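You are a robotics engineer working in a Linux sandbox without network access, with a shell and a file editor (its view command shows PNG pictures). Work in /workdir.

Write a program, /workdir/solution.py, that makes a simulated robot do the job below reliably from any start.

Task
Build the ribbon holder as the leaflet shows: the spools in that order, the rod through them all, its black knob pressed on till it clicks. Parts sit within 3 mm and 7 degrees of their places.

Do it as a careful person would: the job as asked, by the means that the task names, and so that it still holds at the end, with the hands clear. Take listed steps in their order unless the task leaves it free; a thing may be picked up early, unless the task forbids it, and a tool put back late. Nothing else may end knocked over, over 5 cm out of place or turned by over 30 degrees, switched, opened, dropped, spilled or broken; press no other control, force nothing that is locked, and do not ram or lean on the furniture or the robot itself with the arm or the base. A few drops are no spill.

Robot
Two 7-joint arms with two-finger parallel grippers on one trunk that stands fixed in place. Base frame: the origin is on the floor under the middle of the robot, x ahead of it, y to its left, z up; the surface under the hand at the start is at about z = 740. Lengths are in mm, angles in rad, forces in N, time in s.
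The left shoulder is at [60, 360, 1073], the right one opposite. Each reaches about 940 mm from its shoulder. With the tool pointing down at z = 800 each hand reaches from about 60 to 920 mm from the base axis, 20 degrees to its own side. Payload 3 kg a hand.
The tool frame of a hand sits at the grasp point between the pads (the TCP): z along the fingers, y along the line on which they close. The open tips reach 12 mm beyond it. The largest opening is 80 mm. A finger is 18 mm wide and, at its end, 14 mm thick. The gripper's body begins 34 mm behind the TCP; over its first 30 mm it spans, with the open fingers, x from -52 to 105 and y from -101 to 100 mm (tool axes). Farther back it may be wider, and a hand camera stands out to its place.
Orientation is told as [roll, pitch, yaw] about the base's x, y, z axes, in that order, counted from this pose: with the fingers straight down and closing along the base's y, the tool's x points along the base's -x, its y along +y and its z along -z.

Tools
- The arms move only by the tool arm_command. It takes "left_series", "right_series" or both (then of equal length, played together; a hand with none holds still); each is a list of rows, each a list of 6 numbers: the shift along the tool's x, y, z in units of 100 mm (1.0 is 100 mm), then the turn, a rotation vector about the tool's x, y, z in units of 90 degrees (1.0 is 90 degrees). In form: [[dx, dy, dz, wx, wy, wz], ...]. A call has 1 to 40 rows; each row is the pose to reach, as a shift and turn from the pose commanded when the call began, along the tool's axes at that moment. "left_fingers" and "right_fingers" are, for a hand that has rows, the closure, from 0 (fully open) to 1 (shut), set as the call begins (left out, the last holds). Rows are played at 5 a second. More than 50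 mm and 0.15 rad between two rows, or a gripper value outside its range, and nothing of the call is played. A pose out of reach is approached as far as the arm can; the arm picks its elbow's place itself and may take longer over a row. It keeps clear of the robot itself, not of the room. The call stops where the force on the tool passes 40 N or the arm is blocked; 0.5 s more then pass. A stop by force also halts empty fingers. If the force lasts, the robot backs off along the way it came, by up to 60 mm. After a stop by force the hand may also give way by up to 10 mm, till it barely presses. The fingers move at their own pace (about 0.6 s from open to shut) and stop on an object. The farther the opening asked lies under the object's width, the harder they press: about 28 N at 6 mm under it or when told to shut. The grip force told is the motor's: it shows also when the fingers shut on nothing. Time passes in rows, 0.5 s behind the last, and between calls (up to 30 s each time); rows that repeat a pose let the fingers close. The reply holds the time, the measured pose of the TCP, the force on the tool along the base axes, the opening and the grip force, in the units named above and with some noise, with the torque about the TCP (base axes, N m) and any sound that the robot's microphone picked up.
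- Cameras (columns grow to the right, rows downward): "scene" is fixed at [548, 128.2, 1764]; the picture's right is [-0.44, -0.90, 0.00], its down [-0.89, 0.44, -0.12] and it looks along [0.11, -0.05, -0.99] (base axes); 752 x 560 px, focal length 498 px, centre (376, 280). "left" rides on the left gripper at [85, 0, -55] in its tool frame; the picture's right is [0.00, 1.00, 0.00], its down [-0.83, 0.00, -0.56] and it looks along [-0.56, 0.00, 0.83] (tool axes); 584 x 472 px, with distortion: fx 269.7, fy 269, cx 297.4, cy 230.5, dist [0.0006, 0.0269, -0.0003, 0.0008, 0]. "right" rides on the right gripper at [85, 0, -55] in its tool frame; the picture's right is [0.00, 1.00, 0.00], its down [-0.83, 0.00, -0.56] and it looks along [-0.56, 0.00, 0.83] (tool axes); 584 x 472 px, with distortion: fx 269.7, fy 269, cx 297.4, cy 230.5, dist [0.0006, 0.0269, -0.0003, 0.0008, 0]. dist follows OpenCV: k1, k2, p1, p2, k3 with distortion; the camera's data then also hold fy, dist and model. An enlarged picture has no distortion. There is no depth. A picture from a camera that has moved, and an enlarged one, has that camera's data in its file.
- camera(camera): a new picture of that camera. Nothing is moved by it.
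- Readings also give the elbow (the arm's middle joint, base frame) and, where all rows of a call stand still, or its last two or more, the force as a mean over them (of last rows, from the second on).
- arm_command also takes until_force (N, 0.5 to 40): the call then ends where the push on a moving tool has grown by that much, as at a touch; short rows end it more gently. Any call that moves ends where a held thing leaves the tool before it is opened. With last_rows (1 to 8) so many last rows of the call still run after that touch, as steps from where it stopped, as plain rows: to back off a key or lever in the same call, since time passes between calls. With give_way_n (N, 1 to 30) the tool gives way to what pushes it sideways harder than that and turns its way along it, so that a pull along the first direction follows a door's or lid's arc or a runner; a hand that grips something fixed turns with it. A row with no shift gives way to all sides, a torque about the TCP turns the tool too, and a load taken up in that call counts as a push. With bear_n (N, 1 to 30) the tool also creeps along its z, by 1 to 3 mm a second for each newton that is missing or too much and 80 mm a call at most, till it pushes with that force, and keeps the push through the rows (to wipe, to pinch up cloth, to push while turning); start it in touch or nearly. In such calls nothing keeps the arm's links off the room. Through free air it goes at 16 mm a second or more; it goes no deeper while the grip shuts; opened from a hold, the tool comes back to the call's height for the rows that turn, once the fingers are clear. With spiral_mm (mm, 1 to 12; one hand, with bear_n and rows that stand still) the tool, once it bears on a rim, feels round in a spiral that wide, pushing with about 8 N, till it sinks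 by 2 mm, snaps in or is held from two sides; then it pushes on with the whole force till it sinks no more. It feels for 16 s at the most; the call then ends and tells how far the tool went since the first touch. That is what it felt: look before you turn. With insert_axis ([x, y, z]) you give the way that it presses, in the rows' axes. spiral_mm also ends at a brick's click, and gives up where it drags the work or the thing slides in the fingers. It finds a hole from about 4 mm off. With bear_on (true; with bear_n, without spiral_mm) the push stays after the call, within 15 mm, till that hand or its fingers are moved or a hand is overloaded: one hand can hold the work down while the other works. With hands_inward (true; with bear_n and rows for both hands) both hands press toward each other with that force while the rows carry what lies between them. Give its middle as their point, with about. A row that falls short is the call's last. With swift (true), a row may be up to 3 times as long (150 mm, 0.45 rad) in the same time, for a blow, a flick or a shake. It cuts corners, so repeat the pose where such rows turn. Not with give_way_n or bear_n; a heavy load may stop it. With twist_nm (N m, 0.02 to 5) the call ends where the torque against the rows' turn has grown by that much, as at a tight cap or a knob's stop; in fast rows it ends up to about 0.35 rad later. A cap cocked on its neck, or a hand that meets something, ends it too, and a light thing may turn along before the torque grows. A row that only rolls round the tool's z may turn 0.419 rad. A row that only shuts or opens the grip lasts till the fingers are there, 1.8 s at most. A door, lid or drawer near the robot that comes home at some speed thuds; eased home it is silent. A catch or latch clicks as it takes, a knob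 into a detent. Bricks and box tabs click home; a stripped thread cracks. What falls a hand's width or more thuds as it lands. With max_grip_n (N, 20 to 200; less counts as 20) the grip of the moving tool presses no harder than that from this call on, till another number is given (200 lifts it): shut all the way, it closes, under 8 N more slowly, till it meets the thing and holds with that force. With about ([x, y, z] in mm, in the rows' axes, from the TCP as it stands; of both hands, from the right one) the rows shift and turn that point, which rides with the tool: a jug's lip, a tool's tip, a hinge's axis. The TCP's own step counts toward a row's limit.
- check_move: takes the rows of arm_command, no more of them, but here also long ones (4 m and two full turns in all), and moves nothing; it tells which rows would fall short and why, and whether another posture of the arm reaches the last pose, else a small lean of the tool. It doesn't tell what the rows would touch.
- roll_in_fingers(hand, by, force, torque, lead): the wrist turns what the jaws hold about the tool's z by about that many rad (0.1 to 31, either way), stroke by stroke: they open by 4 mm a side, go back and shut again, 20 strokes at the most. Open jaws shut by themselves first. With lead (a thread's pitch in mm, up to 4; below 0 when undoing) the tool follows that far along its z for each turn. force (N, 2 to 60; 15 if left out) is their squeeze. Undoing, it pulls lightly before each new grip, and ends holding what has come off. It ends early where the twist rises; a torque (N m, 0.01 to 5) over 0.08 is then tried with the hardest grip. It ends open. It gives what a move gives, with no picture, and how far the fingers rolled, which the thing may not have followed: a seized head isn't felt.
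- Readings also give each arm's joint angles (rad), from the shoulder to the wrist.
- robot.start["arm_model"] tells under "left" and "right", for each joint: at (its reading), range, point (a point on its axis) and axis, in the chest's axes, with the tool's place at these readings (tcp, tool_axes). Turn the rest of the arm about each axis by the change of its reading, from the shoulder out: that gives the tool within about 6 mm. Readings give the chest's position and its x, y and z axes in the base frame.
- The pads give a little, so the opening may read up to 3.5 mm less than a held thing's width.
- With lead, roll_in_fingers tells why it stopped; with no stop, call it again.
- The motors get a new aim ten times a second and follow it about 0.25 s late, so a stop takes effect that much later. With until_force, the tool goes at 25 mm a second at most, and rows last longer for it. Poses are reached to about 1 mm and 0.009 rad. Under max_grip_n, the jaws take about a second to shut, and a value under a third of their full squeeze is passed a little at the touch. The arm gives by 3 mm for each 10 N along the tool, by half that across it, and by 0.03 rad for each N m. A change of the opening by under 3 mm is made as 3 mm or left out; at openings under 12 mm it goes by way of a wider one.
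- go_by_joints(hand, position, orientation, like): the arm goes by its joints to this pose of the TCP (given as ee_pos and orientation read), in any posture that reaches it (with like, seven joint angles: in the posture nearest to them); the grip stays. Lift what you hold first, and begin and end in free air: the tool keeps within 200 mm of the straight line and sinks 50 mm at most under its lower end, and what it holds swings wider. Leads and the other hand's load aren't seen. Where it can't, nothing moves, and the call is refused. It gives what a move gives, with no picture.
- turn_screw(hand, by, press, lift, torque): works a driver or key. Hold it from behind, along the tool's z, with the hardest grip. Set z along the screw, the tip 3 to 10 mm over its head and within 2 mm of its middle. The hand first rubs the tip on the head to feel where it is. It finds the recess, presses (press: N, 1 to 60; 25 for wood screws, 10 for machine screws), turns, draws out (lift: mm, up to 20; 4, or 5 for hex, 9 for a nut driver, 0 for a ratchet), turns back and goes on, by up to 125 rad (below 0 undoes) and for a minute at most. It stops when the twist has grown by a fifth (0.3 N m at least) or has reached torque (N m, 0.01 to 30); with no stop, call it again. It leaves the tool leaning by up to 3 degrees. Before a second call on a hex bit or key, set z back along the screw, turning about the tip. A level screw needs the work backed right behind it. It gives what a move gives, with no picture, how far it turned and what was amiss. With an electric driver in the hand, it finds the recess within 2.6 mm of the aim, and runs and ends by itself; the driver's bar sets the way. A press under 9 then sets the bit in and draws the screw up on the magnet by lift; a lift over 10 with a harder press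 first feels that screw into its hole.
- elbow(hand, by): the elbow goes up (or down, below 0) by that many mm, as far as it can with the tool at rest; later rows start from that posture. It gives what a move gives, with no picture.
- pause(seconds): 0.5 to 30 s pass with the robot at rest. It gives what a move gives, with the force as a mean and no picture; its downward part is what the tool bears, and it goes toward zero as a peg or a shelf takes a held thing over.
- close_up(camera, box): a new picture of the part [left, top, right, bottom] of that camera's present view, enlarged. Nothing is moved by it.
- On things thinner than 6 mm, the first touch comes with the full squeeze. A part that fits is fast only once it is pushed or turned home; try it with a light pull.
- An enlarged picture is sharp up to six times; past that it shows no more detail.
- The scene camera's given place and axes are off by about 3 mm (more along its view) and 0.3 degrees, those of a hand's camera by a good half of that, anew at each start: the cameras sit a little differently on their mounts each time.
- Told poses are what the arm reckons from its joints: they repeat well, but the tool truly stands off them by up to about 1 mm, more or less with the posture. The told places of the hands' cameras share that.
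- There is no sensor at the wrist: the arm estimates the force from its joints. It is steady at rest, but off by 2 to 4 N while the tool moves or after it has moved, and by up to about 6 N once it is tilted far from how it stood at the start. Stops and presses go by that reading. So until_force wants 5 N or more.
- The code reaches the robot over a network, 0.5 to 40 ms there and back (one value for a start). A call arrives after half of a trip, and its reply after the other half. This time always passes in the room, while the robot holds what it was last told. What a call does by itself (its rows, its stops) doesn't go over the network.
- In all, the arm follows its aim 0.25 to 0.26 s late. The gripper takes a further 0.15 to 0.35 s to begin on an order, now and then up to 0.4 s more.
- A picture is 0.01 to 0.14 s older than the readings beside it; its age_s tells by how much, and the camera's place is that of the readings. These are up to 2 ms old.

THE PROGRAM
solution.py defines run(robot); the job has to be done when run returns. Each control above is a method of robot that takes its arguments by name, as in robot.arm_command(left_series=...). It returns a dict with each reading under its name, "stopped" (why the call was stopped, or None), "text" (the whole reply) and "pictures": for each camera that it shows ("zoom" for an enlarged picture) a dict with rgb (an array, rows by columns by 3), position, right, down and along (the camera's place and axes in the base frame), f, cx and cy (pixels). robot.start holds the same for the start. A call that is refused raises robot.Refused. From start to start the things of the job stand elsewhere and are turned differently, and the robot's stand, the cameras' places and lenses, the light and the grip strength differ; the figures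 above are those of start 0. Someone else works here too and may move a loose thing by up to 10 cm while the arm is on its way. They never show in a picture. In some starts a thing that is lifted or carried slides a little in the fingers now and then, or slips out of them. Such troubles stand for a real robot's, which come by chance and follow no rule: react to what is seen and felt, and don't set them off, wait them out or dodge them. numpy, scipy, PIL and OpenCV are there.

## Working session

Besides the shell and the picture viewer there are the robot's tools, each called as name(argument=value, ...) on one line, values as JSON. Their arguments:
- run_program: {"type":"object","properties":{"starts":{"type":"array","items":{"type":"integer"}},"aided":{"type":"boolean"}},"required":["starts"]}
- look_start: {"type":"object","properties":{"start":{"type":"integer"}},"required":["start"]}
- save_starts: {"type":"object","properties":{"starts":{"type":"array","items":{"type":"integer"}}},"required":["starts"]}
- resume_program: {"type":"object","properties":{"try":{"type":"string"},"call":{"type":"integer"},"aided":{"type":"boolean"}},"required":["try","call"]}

Start 0 reads:
time_s: 0.0
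left_ee_pos: [556.6, 408.2, 1007.6]
left_orientation: [0.0, 0.0, 0.0]
left_wrist_force: [0.0, 0.0, 0.0]
left_wrist_torque: [0.0, 0.0, 0.0]
left_gripper_width: 79.9
left_finger_force: 0.1
left_joint angles: [-0.087, -0.066, -0.009, 2.321, 0.0, 0.887, -0.096]
left_elbow: [120.8, 365.9, 1394.1]
right_ee_pos: [566.6, -198.9, 1025.3]
right_orientation: [-0.001, 0.0, 0.0]
right_wrist_force: [0.0, 0.0, 0.0]
right_wrist_torque: [0.0, 0.0, 0.0]
right_gripper_width: 79.9
right_finger_force: 0.1
right_joint angles: [0.227, 0.003, 0.08, 2.189, -0.002, 0.949, 0.309]
right_elbow: [139.0, -335.0, 1389.2]
chest position: [0.1, -0.0, 1073.0]
chest axes: [[1.0, 0.0, 0.0], [0.0, 1.0, 0.0], [0.0, 0.0, 1.0]]
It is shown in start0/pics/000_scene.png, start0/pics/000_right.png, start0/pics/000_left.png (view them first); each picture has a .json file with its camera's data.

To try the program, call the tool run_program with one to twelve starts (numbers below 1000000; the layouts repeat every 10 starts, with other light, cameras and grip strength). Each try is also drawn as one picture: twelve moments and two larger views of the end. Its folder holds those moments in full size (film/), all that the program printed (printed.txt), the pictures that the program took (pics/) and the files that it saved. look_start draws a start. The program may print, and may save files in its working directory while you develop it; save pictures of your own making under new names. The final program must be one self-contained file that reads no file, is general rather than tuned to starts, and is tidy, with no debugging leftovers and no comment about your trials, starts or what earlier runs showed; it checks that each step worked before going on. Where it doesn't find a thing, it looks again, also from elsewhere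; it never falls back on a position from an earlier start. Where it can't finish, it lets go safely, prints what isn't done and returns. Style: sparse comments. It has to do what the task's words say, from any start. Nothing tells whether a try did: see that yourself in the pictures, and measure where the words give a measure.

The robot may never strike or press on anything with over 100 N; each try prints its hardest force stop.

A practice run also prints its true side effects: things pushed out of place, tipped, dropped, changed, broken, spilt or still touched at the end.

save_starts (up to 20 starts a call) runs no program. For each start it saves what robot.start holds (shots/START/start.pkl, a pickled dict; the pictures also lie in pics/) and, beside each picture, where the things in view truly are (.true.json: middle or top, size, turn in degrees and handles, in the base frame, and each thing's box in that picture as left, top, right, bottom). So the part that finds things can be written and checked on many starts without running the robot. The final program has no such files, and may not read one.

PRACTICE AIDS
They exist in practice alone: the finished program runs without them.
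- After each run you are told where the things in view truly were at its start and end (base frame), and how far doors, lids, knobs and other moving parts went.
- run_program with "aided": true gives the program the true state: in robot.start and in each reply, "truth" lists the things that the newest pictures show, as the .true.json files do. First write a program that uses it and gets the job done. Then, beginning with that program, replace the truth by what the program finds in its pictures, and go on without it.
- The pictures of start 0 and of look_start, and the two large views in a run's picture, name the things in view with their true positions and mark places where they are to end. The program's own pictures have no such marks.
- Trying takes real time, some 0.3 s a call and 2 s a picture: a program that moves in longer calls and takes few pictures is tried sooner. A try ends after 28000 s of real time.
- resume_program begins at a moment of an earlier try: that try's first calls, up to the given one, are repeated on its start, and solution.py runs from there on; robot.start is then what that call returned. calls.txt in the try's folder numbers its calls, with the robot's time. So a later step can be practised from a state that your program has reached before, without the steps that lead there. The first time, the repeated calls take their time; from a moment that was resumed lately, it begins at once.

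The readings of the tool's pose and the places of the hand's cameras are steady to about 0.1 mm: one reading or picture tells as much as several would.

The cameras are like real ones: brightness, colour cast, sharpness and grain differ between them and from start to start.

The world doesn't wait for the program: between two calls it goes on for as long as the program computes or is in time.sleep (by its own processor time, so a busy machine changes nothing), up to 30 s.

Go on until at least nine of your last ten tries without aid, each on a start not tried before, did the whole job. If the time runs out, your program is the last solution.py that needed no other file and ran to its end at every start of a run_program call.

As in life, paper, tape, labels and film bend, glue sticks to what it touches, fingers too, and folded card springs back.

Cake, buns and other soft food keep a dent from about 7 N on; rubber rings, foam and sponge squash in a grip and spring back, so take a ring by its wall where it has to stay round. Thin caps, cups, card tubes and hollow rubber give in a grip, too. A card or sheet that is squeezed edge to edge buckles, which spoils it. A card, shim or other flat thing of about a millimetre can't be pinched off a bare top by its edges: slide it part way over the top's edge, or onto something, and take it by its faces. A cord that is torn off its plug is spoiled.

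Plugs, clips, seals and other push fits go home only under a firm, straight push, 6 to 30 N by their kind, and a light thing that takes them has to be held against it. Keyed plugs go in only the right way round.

```bash
cd /workdir; ls -laR . | head -60; cat start0/pics/*.json; nproc; python3 -V
```

```text
.:
total 16
drwxr-xr-x  4 agent agent 4096 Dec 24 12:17 .
drwxr-xr-x 22 root  root  4096 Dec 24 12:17 ..
drwxr-xr-x  2 agent agent 4096 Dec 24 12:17 pics
drwxr-xr-x  3 agent agent 4096 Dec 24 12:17 start0

./pics:
total 8
drwxr-xr-x 2 agent agent 4096 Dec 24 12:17 .
drwxr-xr-x 4 agent agent 4096 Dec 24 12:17 ..

./start0:
total 12
drwxr-xr-x 3 agent agent 4096 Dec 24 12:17 .
drwxr-xr-x 4 agent agent 4096 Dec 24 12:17 ..
drwxr-xr-x 2 agent agent 4096 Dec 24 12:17 pics

./start0/pics:
total 1228
drwxr-xr-x 2 agent agent   4096 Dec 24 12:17 .
drwxr-xr-x 3 agent agent   4096 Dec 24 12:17 ..
-rw-r--r-- 1 agent agent    268 Jan  1  1970 000_left.json
-rw-r--r-- 1 agent agent 327090 Jan  1  1970 000_left.png
-rw-r--r-- 1 agent agent    274 Jan  1  1970 000_right.json
-rw-r--r-- 1 agent agent 304217 Jan  1  1970 000_right.png
-rw-r--r-- 1 agent agent    194 Jan  1  1970 000_scene.json
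-rw-r--r-- 1 agent agent 602010 Jan  1  1970 000_scene.png
{"position": [472.0, 408.7, 1063.1], "right": [0.0, 1.0, 0.0005], "down": [0.8273, -0.0003, 0.5618], "along": [0.5618, 0.0003, -0.8273], "f": 269.7, "cx": 297.4, "cy": 230.5, "fy": 269.0, "dist": [0.0006, 0.0269, -0.0003, 0.0008, 0], "model": "radial", "age_s": 0.045}{"position": [482.3, -199.5, 1079.7], "right": [-0.0003, 1.0, -0.0006], "down": [0.8271, 0.0005, 0.5621], "along": [0.5621, -0.0004, -0.8271], "f": 269.7, "cx": 297.4, "cy": 230.5, "fy": 269.0, "dist": [0.0006, 0.0269, -0.0003, 0.0008, 0], "model": "radial", "age_s": 0.031}{"position": [548.0, 128.2, 1764.0], "right": [-0.4424, -0.8968, 0.0], "down": [-0.89, 0.439, -0.1229], "along": [0.1102, -0.0544, -0.9924], "f": 497.8, "cx": 376.0, "cy": 280.0, "age_s": 0.027}2
Python 3.13.15
```

View /workdir/start0/pics/000_scene.png

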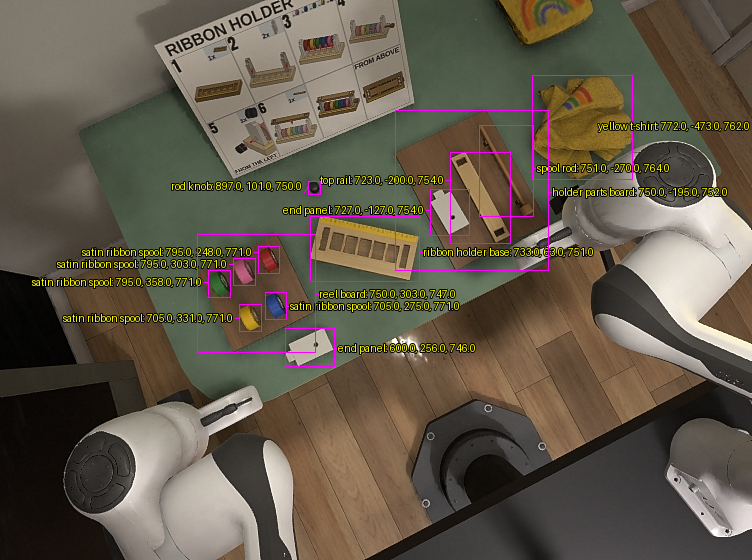

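View /workdir/start0/pics/000_right.png

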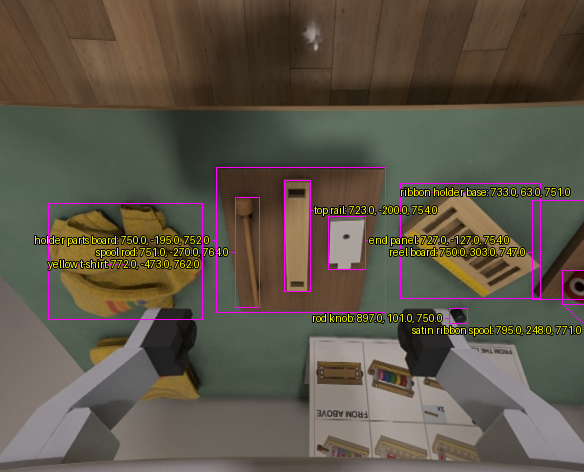

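View /workdir/start0/pics/000_left.png

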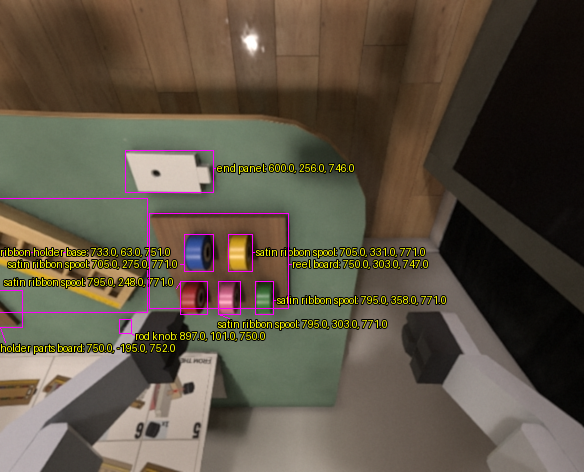

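save_starts(starts=[0,1,2,3,4,5,6,7,8,9,10,11,12,13,14,15,16,17,18,19])

```text
shots/0: start.pkl, pics/000_scene.true.json, pics/000_right.true.json, pics/000_left.true.json
shots/1: start.pkl, pics/000_scene.true.json, pics/000_right.true.json, pics/000_left.true.json
shots/2: start.pkl, pics/000_scene.true.json, pics/000_right.true.json, pics/000_left.true.json
shots/3: start.pkl, pics/000_scene.true.json, pics/000_right.true.json, pics/000_left.true.json
shots/4: start.pkl, pics/000_scene.true.json, pics/000_right.true.json, pics/000_left.true.json
shots/5: start.pkl, pics/000_scene.true.json, pics/000_right.true.json, pics/000_left.true.json
shots/6: start.pkl, pics/000_scene.true.json, pics/000_right.true.json, pics/000_left.true.json
shots/7: start.pkl, pics/000_scene.true.json, pics/000_right.true.json, pics/000_left.true.json
shots/8: start.pkl, pics/000_scene.true.json, pics/000_right.true.json, pics/000_left.true.json
shots/9: start.pkl, pics/000_scene.true.json, pics/000_right.true.json, pics/000_left.true.json
shots/10: start.pkl, pics/000_scene.true.json, pics/000_right.true.json, pics/000_left.true.json
shots/11: start.pkl, pics/000_scene.true.json, pics/000_right.true.json, pics/000_left.true.json
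shots/12: start.pkl, pics/000_scene.true.json, pics/000_right.true.json, pics/000_left.true.json
shots/13: start.pkl, pics/000_scene.true.json, pics/000_right.true.json, pics/000_left.true.json
shots/14: start.pkl, pics/000_scene.true.json, pics/000_right.true.json, pics/000_left.true.json
shots/15: start.pkl, pics/000_scene.true.json, pics/000_right.true.json, pics/000_left.true.json
shots/16: start.pkl, pics/000_scene.true.json, pics/000_right.true.json, pics/000_left.true.json
shots/17: start.pkl, pics/000_scene.true.json, pics/000_right.true.json, pics/000_left.true.json
shots/18: start.pkl, pics/000_scene.true.json, pics/000_right.true.json, pics/000_left.true.json
shots/19: start.pkl, pics/000_scene.true.json, pics/000_right.true.json, pics/000_left.true.json
```

```bash
cd /workdir; cat > solution.py <<'E'
def run(robot):
    print(robot.start.keys())
    print(robot.start['text'])
    print(robot.start['arm_model'])
    print(robot.start.get('truth'))
    r=robot.close_up(camera='scene', box=[150,0,420,200])
    print(r['text'])
    print({k:v for k,v in r['pictures']['zoom'].items() if k!='rgb'}, r['pictures']['zoom']['rgb'].shape)
    for b in ([160,20,300,125],[270,0,410,105],[190,80,330,185],[290,50,430,155],[300,200,430,297],[390,110,560,270],[190,230,340,370]):
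        r=robot.close_up(camera='scene', box=b)
E
```

```text
(no output)
```

run_program(starts=[0], aided=true)

```text
start 0: the program ran to its end; ended at 0 s after 8 calls; force stops 0; side effects: none; picture: runs/002_start0/film.png
truly, at the start (base frame, mm): ribbon holder base middle [733.0, 63.0, 751.0], turned 51.0 degrees; satin ribbon spool middle [795.0, 248.0, 771.0], turned 38.0 degrees; satin ribbon spool middle [705.0, 331.0, 771.0], turned 38.0 degrees; satin ribbon spool middle [795.0, 358.0, 771.0], turned 38.0 degrees; satin ribbon spool middle [705.0, 275.0, 771.0], turned 38.0 degrees; satin ribbon spool middle [795.0, 303.0, 771.0], turned 38.0 degrees; end panel middle [600.0, 256.0, 746.0], turned 88.0 degrees; end panel middle [727.0, -127.0, 754.0], turned 3.0 degrees; spool rod middle [751.0, -270.0, 764.0], turned -90.0 degrees; top rail middle [723.0, -200.0, 754.0], turned 0.0 degrees; rod knob middle [897.0, 101.0, 750.0], turned -15.0 degrees; holder parts board middle [750.0, -195.0, 752.0], turned -90.0 degrees; reel board middle [750.0, 303.0, 747.0], turned -90.0 degrees; yellow t-shirt middle [772.0, -473.0, 762.0], its own corners (two of the hem, then the upper outer ends) [[721.0, -480.0, 745.0], [740.0, -471.0, 742.0], [810.0, -530.0, 741.0], [688.0, -395.0, 741.0]], the middle of its top edge [820.0, -429.0, 742.0], 22% lying open
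truly, at the end (base frame, mm): ribbon holder base middle [733.0, 63.0, 751.0], turned 51.0 degrees; satin ribbon spool middle [795.0, 248.0, 771.0], turned 38.0 degrees; satin ribbon spool middle [705.0, 331.0, 771.0], turned 38.0 degrees; satin ribbon spool middle [795.0, 358.0, 771.0], turned 38.0 degrees; satin ribbon spool middle [705.0, 275.0, 771.0], turned 38.0 degrees; satin ribbon spool middle [795.0, 303.0, 771.0], turned 38.0 degrees; end panel middle [600.0, 256.0, 746.0], turned 88.0 degrees; end panel middle [727.0, -127.0, 754.0], turned 3.0 degrees; spool rod middle [751.0, -270.0, 764.0], turned -90.0 degrees; top rail middle [723.0, -200.0, 754.0], turned 0.0 degrees; rod knob middle [897.0, 101.0, 750.0], turned -15.0 degrees; holder parts board middle [750.0, -195.0, 752.0], turned -90.0 degrees; reel board middle [750.0, 303.0, 747.0], turned -90.0 degrees; yellow t-shirt middle [772.0, -473.0, 762.0], its own corners (two of the hem, then the upper outer ends) [[721.0, -480.0, 745.0], [740.0, -471.0, 742.0], [810.0, -530.0, 741.0], [688.0, -395.0, 741.0]], the middle of its top edge [820.0, -429.0, 742.0], 22% lying open
der base', 'centre': [733.0, 63.0, 751.0], 'size': [208.0, 92.0, 22.0], 'yaw': 51.0, 'tilt': 0, 'foot_top_z': [740.0, 762.0]}, {'name': 'satin ribbon spool', 'centre': [795.0, 248.0, 771.0], 'size': [50.0, 50.0, 22.0], 'yaw': 38.0, 'tilt': 90, 'foot_top_z': [746.0, 796.0]}, {'name': 'satin ribbon spool', 'centre': [705.0, 331.0, 771.0], 'size': [50.0, 50.0, 22.0], 'yaw': 38.0, 'tilt': 90, 'foot_top_z': [746.0, 796.0]}, {'name': 'satin ribbon spool', 'centre': [795.0, 358.0, 771.0], 'size': [50.0, 50.0, 22.0], 'yaw': 38.0, 'tilt': 90, 'foot_top_z': [746.0, 796.0]}, {'name': 'satin ribbon spool', 'centre': [705.0, 275.0, 771.0],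 'size': [50.0, 50.0, 22.0], 'yaw': 38.0, 'tilt': 90, 'foot_top_z': [746.0, 796.0]}, {'name': 'satin ribbon spool', 'centre': [795.0, 303.0, 771.0], 'size': [50.0, 50.0, 22.0], 'yaw': 38.0, 'tilt': 90, 'foot_top_z': [746.0, 796.0]}, {'name': 'end panel', 'centre': [600.0, 256.0, 746.0], 'size': [92.0, 48.0, 12.0], 'yaw': 88.0, 'tilt': 0, 'foot_top_z': [740.0, 752.0]}, {'name': 'end panel', 'centre': [727.0, -127.0, 754.0], 'size': [92.0, 48.0, 12.0], 'yaw': 3.0, 'tilt': 0, 'foot_top_z': [748.0, 760.0]}, {'name': 'spool rod', 'centre': [751.0, -270.0, 764.0], 'size': [22.0, 22.0, 211.0], 'yaw': -90.0, 'tilt': 90, 'foot_top_z': [751.0, 776.0]}, {'name': 'top rail', 'centre': [723.0, -200.0, 754.0], 'size': [200.0, 34.0, 12.0], 'yaw': 0.0, 'tilt': 0, 'foot_top_z': [748.0, 760.0]}, {'name': 'rod knob', 'centre': [897.0, 101.0, 750.0], 'size': [22.0, 22.0, 20.0], 'yaw': -15.0, 'tilt': 0, 'foot_top_z': [740.0, 760.0]}, {'name': 'holder parts board', 'centre': [750.0, -195.0, 752.0], 'size': [220.0, 280.0, 24.0], 'yaw': -90.0, 'tilt': 0, 'foot_top_z': [740.0, 764.0]}, {'name': 'reel board', 'centre': [750.0, 303.0, 747.0], 'size': [180.0, 180.0, 15.0], 'yaw': -90.0, 'tilt': 0, 'foot_top_z': [740.0, 755.0]}, {'name': 'yellow t-shirt', 'centre': [772.0, -473.0, 762.0], 'corners': [[779.0, -358.0, 760.0], [667.0, -401.0, 755.0], [690.0, -550.0, 742.0], [852.0, -532.0, 750.0]], 'top_z': 810.0, 'own_corners': [[721.0, -480.0, 745.0], [740.0, -471.0, 742.0], [810.0, -530.0, 741.0], [688.0, -395.0, 741.0]], 'lies_open': 0.22, 'neck': [820.0, -429.0, 742.0]}]
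2.79 times; it has an f, cx and cy of its own
{'position': array([ 548. ,  128.2, 1764. ]), 'right': array([-0.4424, -0.8968,  0.    ]), 'down': array([-0.89  ,  0.439 , -0.1229]), 'along': array([ 0.1102, -0.0544, -0.9924]), 'f': 1386.5, 'cx': 629.5, 'cy': 779.9, 'age_s': 0.044} (560, 752, 3)
```

```bash
cd /workdir; ls -R runs; cat runs/002_start0/printed.txt | head -c 7000; cat shots/0/pics/000_scene.true.json
```

```text
runs:
002_start0

runs/002_start0:
calls.txt
film
film.png
pics
printed.txt
solution.py

runs/002_start0/film:
00_0s.png
01_0s.png
02_0s.png
03_0s.png
04_0s.png
05_0s.png
06_0s.png
07_0s.png
08_0s.png
09_0s.png
10_0s.png
11_0s.png

runs/002_start0/pics:
000_left.json
000_left.png
000_right.json
000_right.png
000_scene.json
000_scene.png
001_zoom.json
001_zoom.png
002_zoom.json
002_zoom.png
003_zoom.json
003_zoom.png
004_zoom.json
004_zoom.png
005_zoom.json
005_zoom.png
006_zoom.json
006_zoom.png
007_zoom.json
007_zoom.png
008_zoom.json
008_zoom.png
dict_keys(['stopped', 'text', 'time_s', 'left_ee_pos', 'left_orientation', 'left_wrist_force', 'left_wrist_torque', 'left_gripper_width', 'left_finger_force', 'left_joint angles', 'left_elbow', 'right_ee_pos', 'right_orientation', 'right_wrist_force', 'right_wrist_torque', 'right_gripper_width', 'right_finger_force', 'right_joint angles', 'right_elbow', 'chest position', 'chest axes', 'truth', 'pictures', 'arm_model'])
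time_s: 0.0
left_ee_pos: [556.6, 408.2, 1007.6]
left_orientation: [0.0, 0.0, 0.0]
left_wrist_force: [0.0, 0.0, 0.0]
left_wrist_torque: [0.0, 0.0, 0.0]
left_gripper_width: 79.9
left_finger_force: 0.1
left_joint angles: [-0.087, -0.066, -0.009, 2.321, 0.0, 0.887, -0.096]
left_elbow: [120.8, 365.9, 1394.1]
right_ee_pos: [566.6, -198.9, 1025.3]
right_orientation: [-0.001, 0.0, 0.0]
right_wrist_force: [0.0, 0.0, 0.0]
right_wrist_torque: [0.0, 0.0, 0.0]
right_gripper_width: 79.9
right_finger_force: 0.1
right_joint angles: [0.227, 0.003, 0.08, 2.189, -0.002, 0.949, 0.309]
right_elbow: [139.0, -335.0, 1389.2]
chest position: [0.1, -0.0, 1073.0]
chest axes: [[1.0, 0.0, 0.0], [0.0, 1.0, 0.0], [0.0, 0.0, 1.0]]
{'left': {'at': [-0.08744, -0.06632, -0.0089, 2.32199, -0.00052, 0.88663, -0.09617], 'range': [[-2.86234, 2.86234], [-1.72788, 1.72788], [-2.86234, 2.86234], [0.10472, 3.03687], [-2.86234, 2.86234], [-0.57596, 3.12414], [-3.64774, 2.07694]], 'point': [[60.0, 360.0, 0.0], [60.0, 360.0, 0.0], [39.1, 358.2, 315.3], [121.1, 366.1, 320.8], [469.1, 399.6, 141.8], [469.1, 399.6, 141.8], [556.6, 408.0, 34.7]], 'axis': [[0.0, 0.0, -1.0], [-0.0874, 0.9962, 0.0], [0.066, 0.0058, -0.9978], [-0.0962, 0.9954, -0.0006], [-0.7709, -0.0742, 0.6326], [-0.0959, 0.9954, -0.0002], [0.0006, 0.0002, 1.0]], 'slides': [False, False, False, False, False, False, False], 'tcp': [556.5, 408.0, -65.3], 'tool_axes': [[-1.0, 0.0, 0.0006], [0.0, 1.0, -0.0002], [-0.0006, -0.0002, -1.0]]}, 'right': {'at': [0.22742, 0.00279, 0.08081, 2.18917, -0.00192, 0.94981, 0.30927], 'range': [[-2.86234, 2.86234], [-1.72788, 1.72788], [-2.86234, 2.86234], [0.10472, 3.03687], [-2.86234, 2.86234], [-0.57596, 3.12414], [-3.64774, 2.07694]], 'point': [[60.0, -360.0, 0.0], [60.0, -360.0, 0.0], [60.9, -359.8, 316.0], [139.5, -334.8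, 315.8], [482.8, -225.5, 159.4], [482.8, -225.5, 159.4], [566.6, -198.9, 52.3]], 'axis': [[0.0, 0.0, 1.0], [-0.2254, 0.9743, 0.0], [0.0028, 0.0006, 1.0], [-0.3032, 0.9529, 0.0002], [0.7748, 0.2467, -0.582], [-0.3043, 0.9526, -0.0013], [0.0001, -0.0014, -1.0]], 'slides': [False, False, False, False, False, False, False], 'tcp': [566.6, -199.0, -47.7], 'tool_axes': [[-1.0, 0.0, -0.0001], [0.0, 1.0, -0.0014], [0.0001, -0.0014, -1.0]]}}
[{'name': 'ribbon holder base', 'centre': [733.0, 63.0, 751.0], 'size': [208.0, 92.0, 22.0], 'yaw': 51.0, 'tilt': 0, 'foot_top_z': [740.0, 762.0]}, {'name': 'satin ribbon spool', 'centre': [795.0, 248.0, 771.0], 'size': [50.0, 50.0, 22.0], 'yaw': 38.0, 'tilt': 90, 'foot_top_z': [746.0, 796.0]}, {'name': 'satin ribbon spool', 'centre': [705.0, 331.0, 771.0], 'size': [50.0, 50.0, 22.0], 'yaw': 38.0, 'tilt': 90, 'foot_top_z': [746.0, 796.0]}, {'name': 'satin ribbon spool', 'centre': [795.0, 358.0, 771.0], 'size': [50.0, 50.0, 22.0], 'yaw': 38.0, 'tilt': 90, 'foot_top_z': [746.0, 796.0]}, {'name': 'satin ribbon spool', 'centre': [705.0, 275.0, 771.0], 'size': [50.0, 50.0, 22.0], 'yaw': 38.0, 'tilt': 90, 'foot_top_z': [746.0, 796.0]}, {'name': 'satin ribbon spool', 'centre': [795.0, 303.0, 771.0], 'size': [50.0, 50.0, 22.0], 'yaw': 38.0, 'tilt': 90, 'foot_top_z': [746.0, 796.0]}, {'name': 'end panel', 'centre': [600.0, 256.0, 746.0], 'size': [92.0, 48.0, 12.0], 'yaw': 88.0, 'tilt': 0, 'foot_top_z': [740.0, 752.0]}, {'name': 'end panel', 'centre': [727.0, -127.0, 754.0], 'size': [92.0, 48.0, 12.0], 'yaw': 3.0, 'tilt': 0, 'foot_top_z': [748.0, 760.0]}, {'name': 'spool rod', 'centre': [751.0, -270.0, 764.0], 'size': [22.0, 22.0, 211.0], 'yaw': -90.0, 'tilt': 90, 'foot_top_z': [751.0, 776.0]}, {'name': 'top rail', 'centre': [723.0, -200.0, 754.0], 'size':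 [200.0, 34.0, 12.0], 'yaw': 0.0, 'tilt': 0, 'foot_top_z': [748.0, 760.0]}, {'name': 'rod knob', 'centre': [897.0, 101.0, 750.0], 'size': [22.0, 22.0, 20.0], 'yaw': -15.0, 'tilt': 0, 'foot_top_z': [740.0, 760.0]}, {'name': 'holder parts board', 'centre': [750.0, -195.0, 752.0], 'size': [220.0, 280.0, 24.0], 'yaw': -90.0, 'tilt': 0, 'foot_top_z': [740.0, 764.0]}, {'name': 'reel board', 'centre': [750.0, 303.0, 747.0], 'size': [180.0, 180.0, 15.0], 'yaw': -90.0, 'tilt': 0, 'foot_top_z': [740.0, 755.0]}, {'name': 'yellow t-shirt', 'centre': [772.0, -473.0, 762.0], 'corners': [[779.0, -358.0, 760.0], [667.0, -401.0, 755.0], [690.0, -550.0, 742.0], [852.0, -532.0, 750.0]], 'top_z': 810.0, 'own_corners': [[721.0, -480.0, 745.0], [740.0, -471.0, 742.0], [810.0, -530.0, 741.0], [688.0, -395.0, 741.0]], 'lies_open': 0.22, 'neck': [820.0, -429.0, 742.0]}]
2.79 times; it has an f, cx and cy of its own
{'position': array([ 548. ,  128.2, 1764. ]), 'right': array([-0.4424, -0.8968,  0.    ]), 'down': array([-0.89  ,  0.439 , -0.1229]), 'along': array([ 0.1102, -0.0544, -0.9924]), 'f': 1386.5, 'cx': 629.5, 'cy': 779.9, 'age_s': 0.044} (560, 752, 3)
{"time_s": 0.0, "things": [{"name": "ribbon holder base", "centre": [733.0, 63.0, 751.0], "size": [208.0, 92.0, 22.0], "yaw": 51.0, "tilt": 0, "foot_top_z": [740.0, 762.0], "box": [310, 216, 419, 281]}, {"name": "satin ribbon spool", "centre": [795.0, 248.0, 771.0], "size": [50.0, 50.0, 22.0], "yaw": 38.0, "tilt": 90, "foot_top_z": [746.0, 796.0], "box": [258, 246, 279, 273]}, {"name": "satin ribbon spool", "centre": [705.0, 331.0, 771.0], "size": [50.0, 50.0, 22.0], "yaw": 38.0, "tilt": 90, "foot_top_z": [746.0, 796.0], "box": [239, 304, 261, 331]}, {"name": "satin ribbon spool", "centre": [795.0, 358.0, 771.0], "size": [50.0, 50.0, 22.0],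 "yaw": 38.0, "tilt": 90, "foot_top_z": [746.0, 796.0], "box": [208, 270, 230, 297]}, {"name": "satin ribbon spool", "centre": [705.0, 275.0, 771.0], "size": [50.0, 50.0, 22.0], "yaw": 38.0, "tilt": 90, "foot_top_z": [746.0, 796.0], "box": [265, 292, 286, 319]}, {"name": "satin ribbon spool", "centre": [795.0, 303.0, 771.0], "size": [50.0, 50.0, 22.0], "yaw": 38.0, "tilt": 90, "foot_top_z": [746.0, 796.0], "box": [233, 258, 255, 285]}, {"name": "end panel", "centre": [600.0, 256.0, 746.0], "size": [92.0, 48.0, 12.0], "yaw": 88.0, "tilt": 0, "foot_top_z": [740.0, 752.0], "box": [285, 328, 334, 366]}, {"name": "end panel", "centre": [727.0, -127.0, 754.0], "size": [92.0, 48.0, 12.0], "yaw": 3.0, "tilt": 0, "foot_top_z": [748.0, 760.0], "box": [430, 189, 469, 235]}, {"name": "spool rod", "centre": [751.0, -270.0, 764.0], "size": [22.0, 22.0, 211.0], "yaw": -90.0, "tilt": 90, "foot_top_z": [751.0, 776.0], "box": [479, 125, 533, 216]}, {"name": "top rail", "centre": [723.0, -200.0, 754.0], "size": [200.0, 34.0, 12.0], "yaw": 0.0, "tilt": 0, "foot_top_z": [748.0, 760.0], "box": [450, 152, 510, 243]}, {"name": "rod knob", "centre": [897.0, 101.0, 750.0], "size": [22.0, 22.0, 20.0], "yaw": -15.0, "tilt": 0, "foot_top_z": [740.0, 760.0], "box": [308, 181, 320, 194]}, {"name": "holder parts board", "centre": [750.0, -195.0, 752.0], "size": [220.0, 280.0, 24.0], "yaw": -90.0, "tilt": 0, "foot_top_z": [740.0, 764.0], "box": [395, 110, 548, 270]}, {"name": "reel board", "centre": [750.0, 303.0, 747.0], "size": [180.0, 180.0, 15.0], "yaw": -90.0, "tilt": 0, "foot_top_z": [740.0, 755.0], "box": [197, 234, 315, 352]}, {"name": "yellow t-shirt", "centre": [772.0, -473.0, 762.0], "corners": [[779.0, -358.0, 760.0], [667.0, -401.0, 755.0], [690.0, -550.0, 742.0], [852.0, -532.0, 750.0]], "top_z":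 810.0, "own_corners": [[721.0, -480.0, 745.0], [740.0, -471.0, 742.0], [810.0, -530.0, 741.0], [688.0, -395.0, 741.0]], "lies_open": 0.22, "neck": [820.0, -429.0, 742.0], "box": [532, 75, 632, 179]}]}
```

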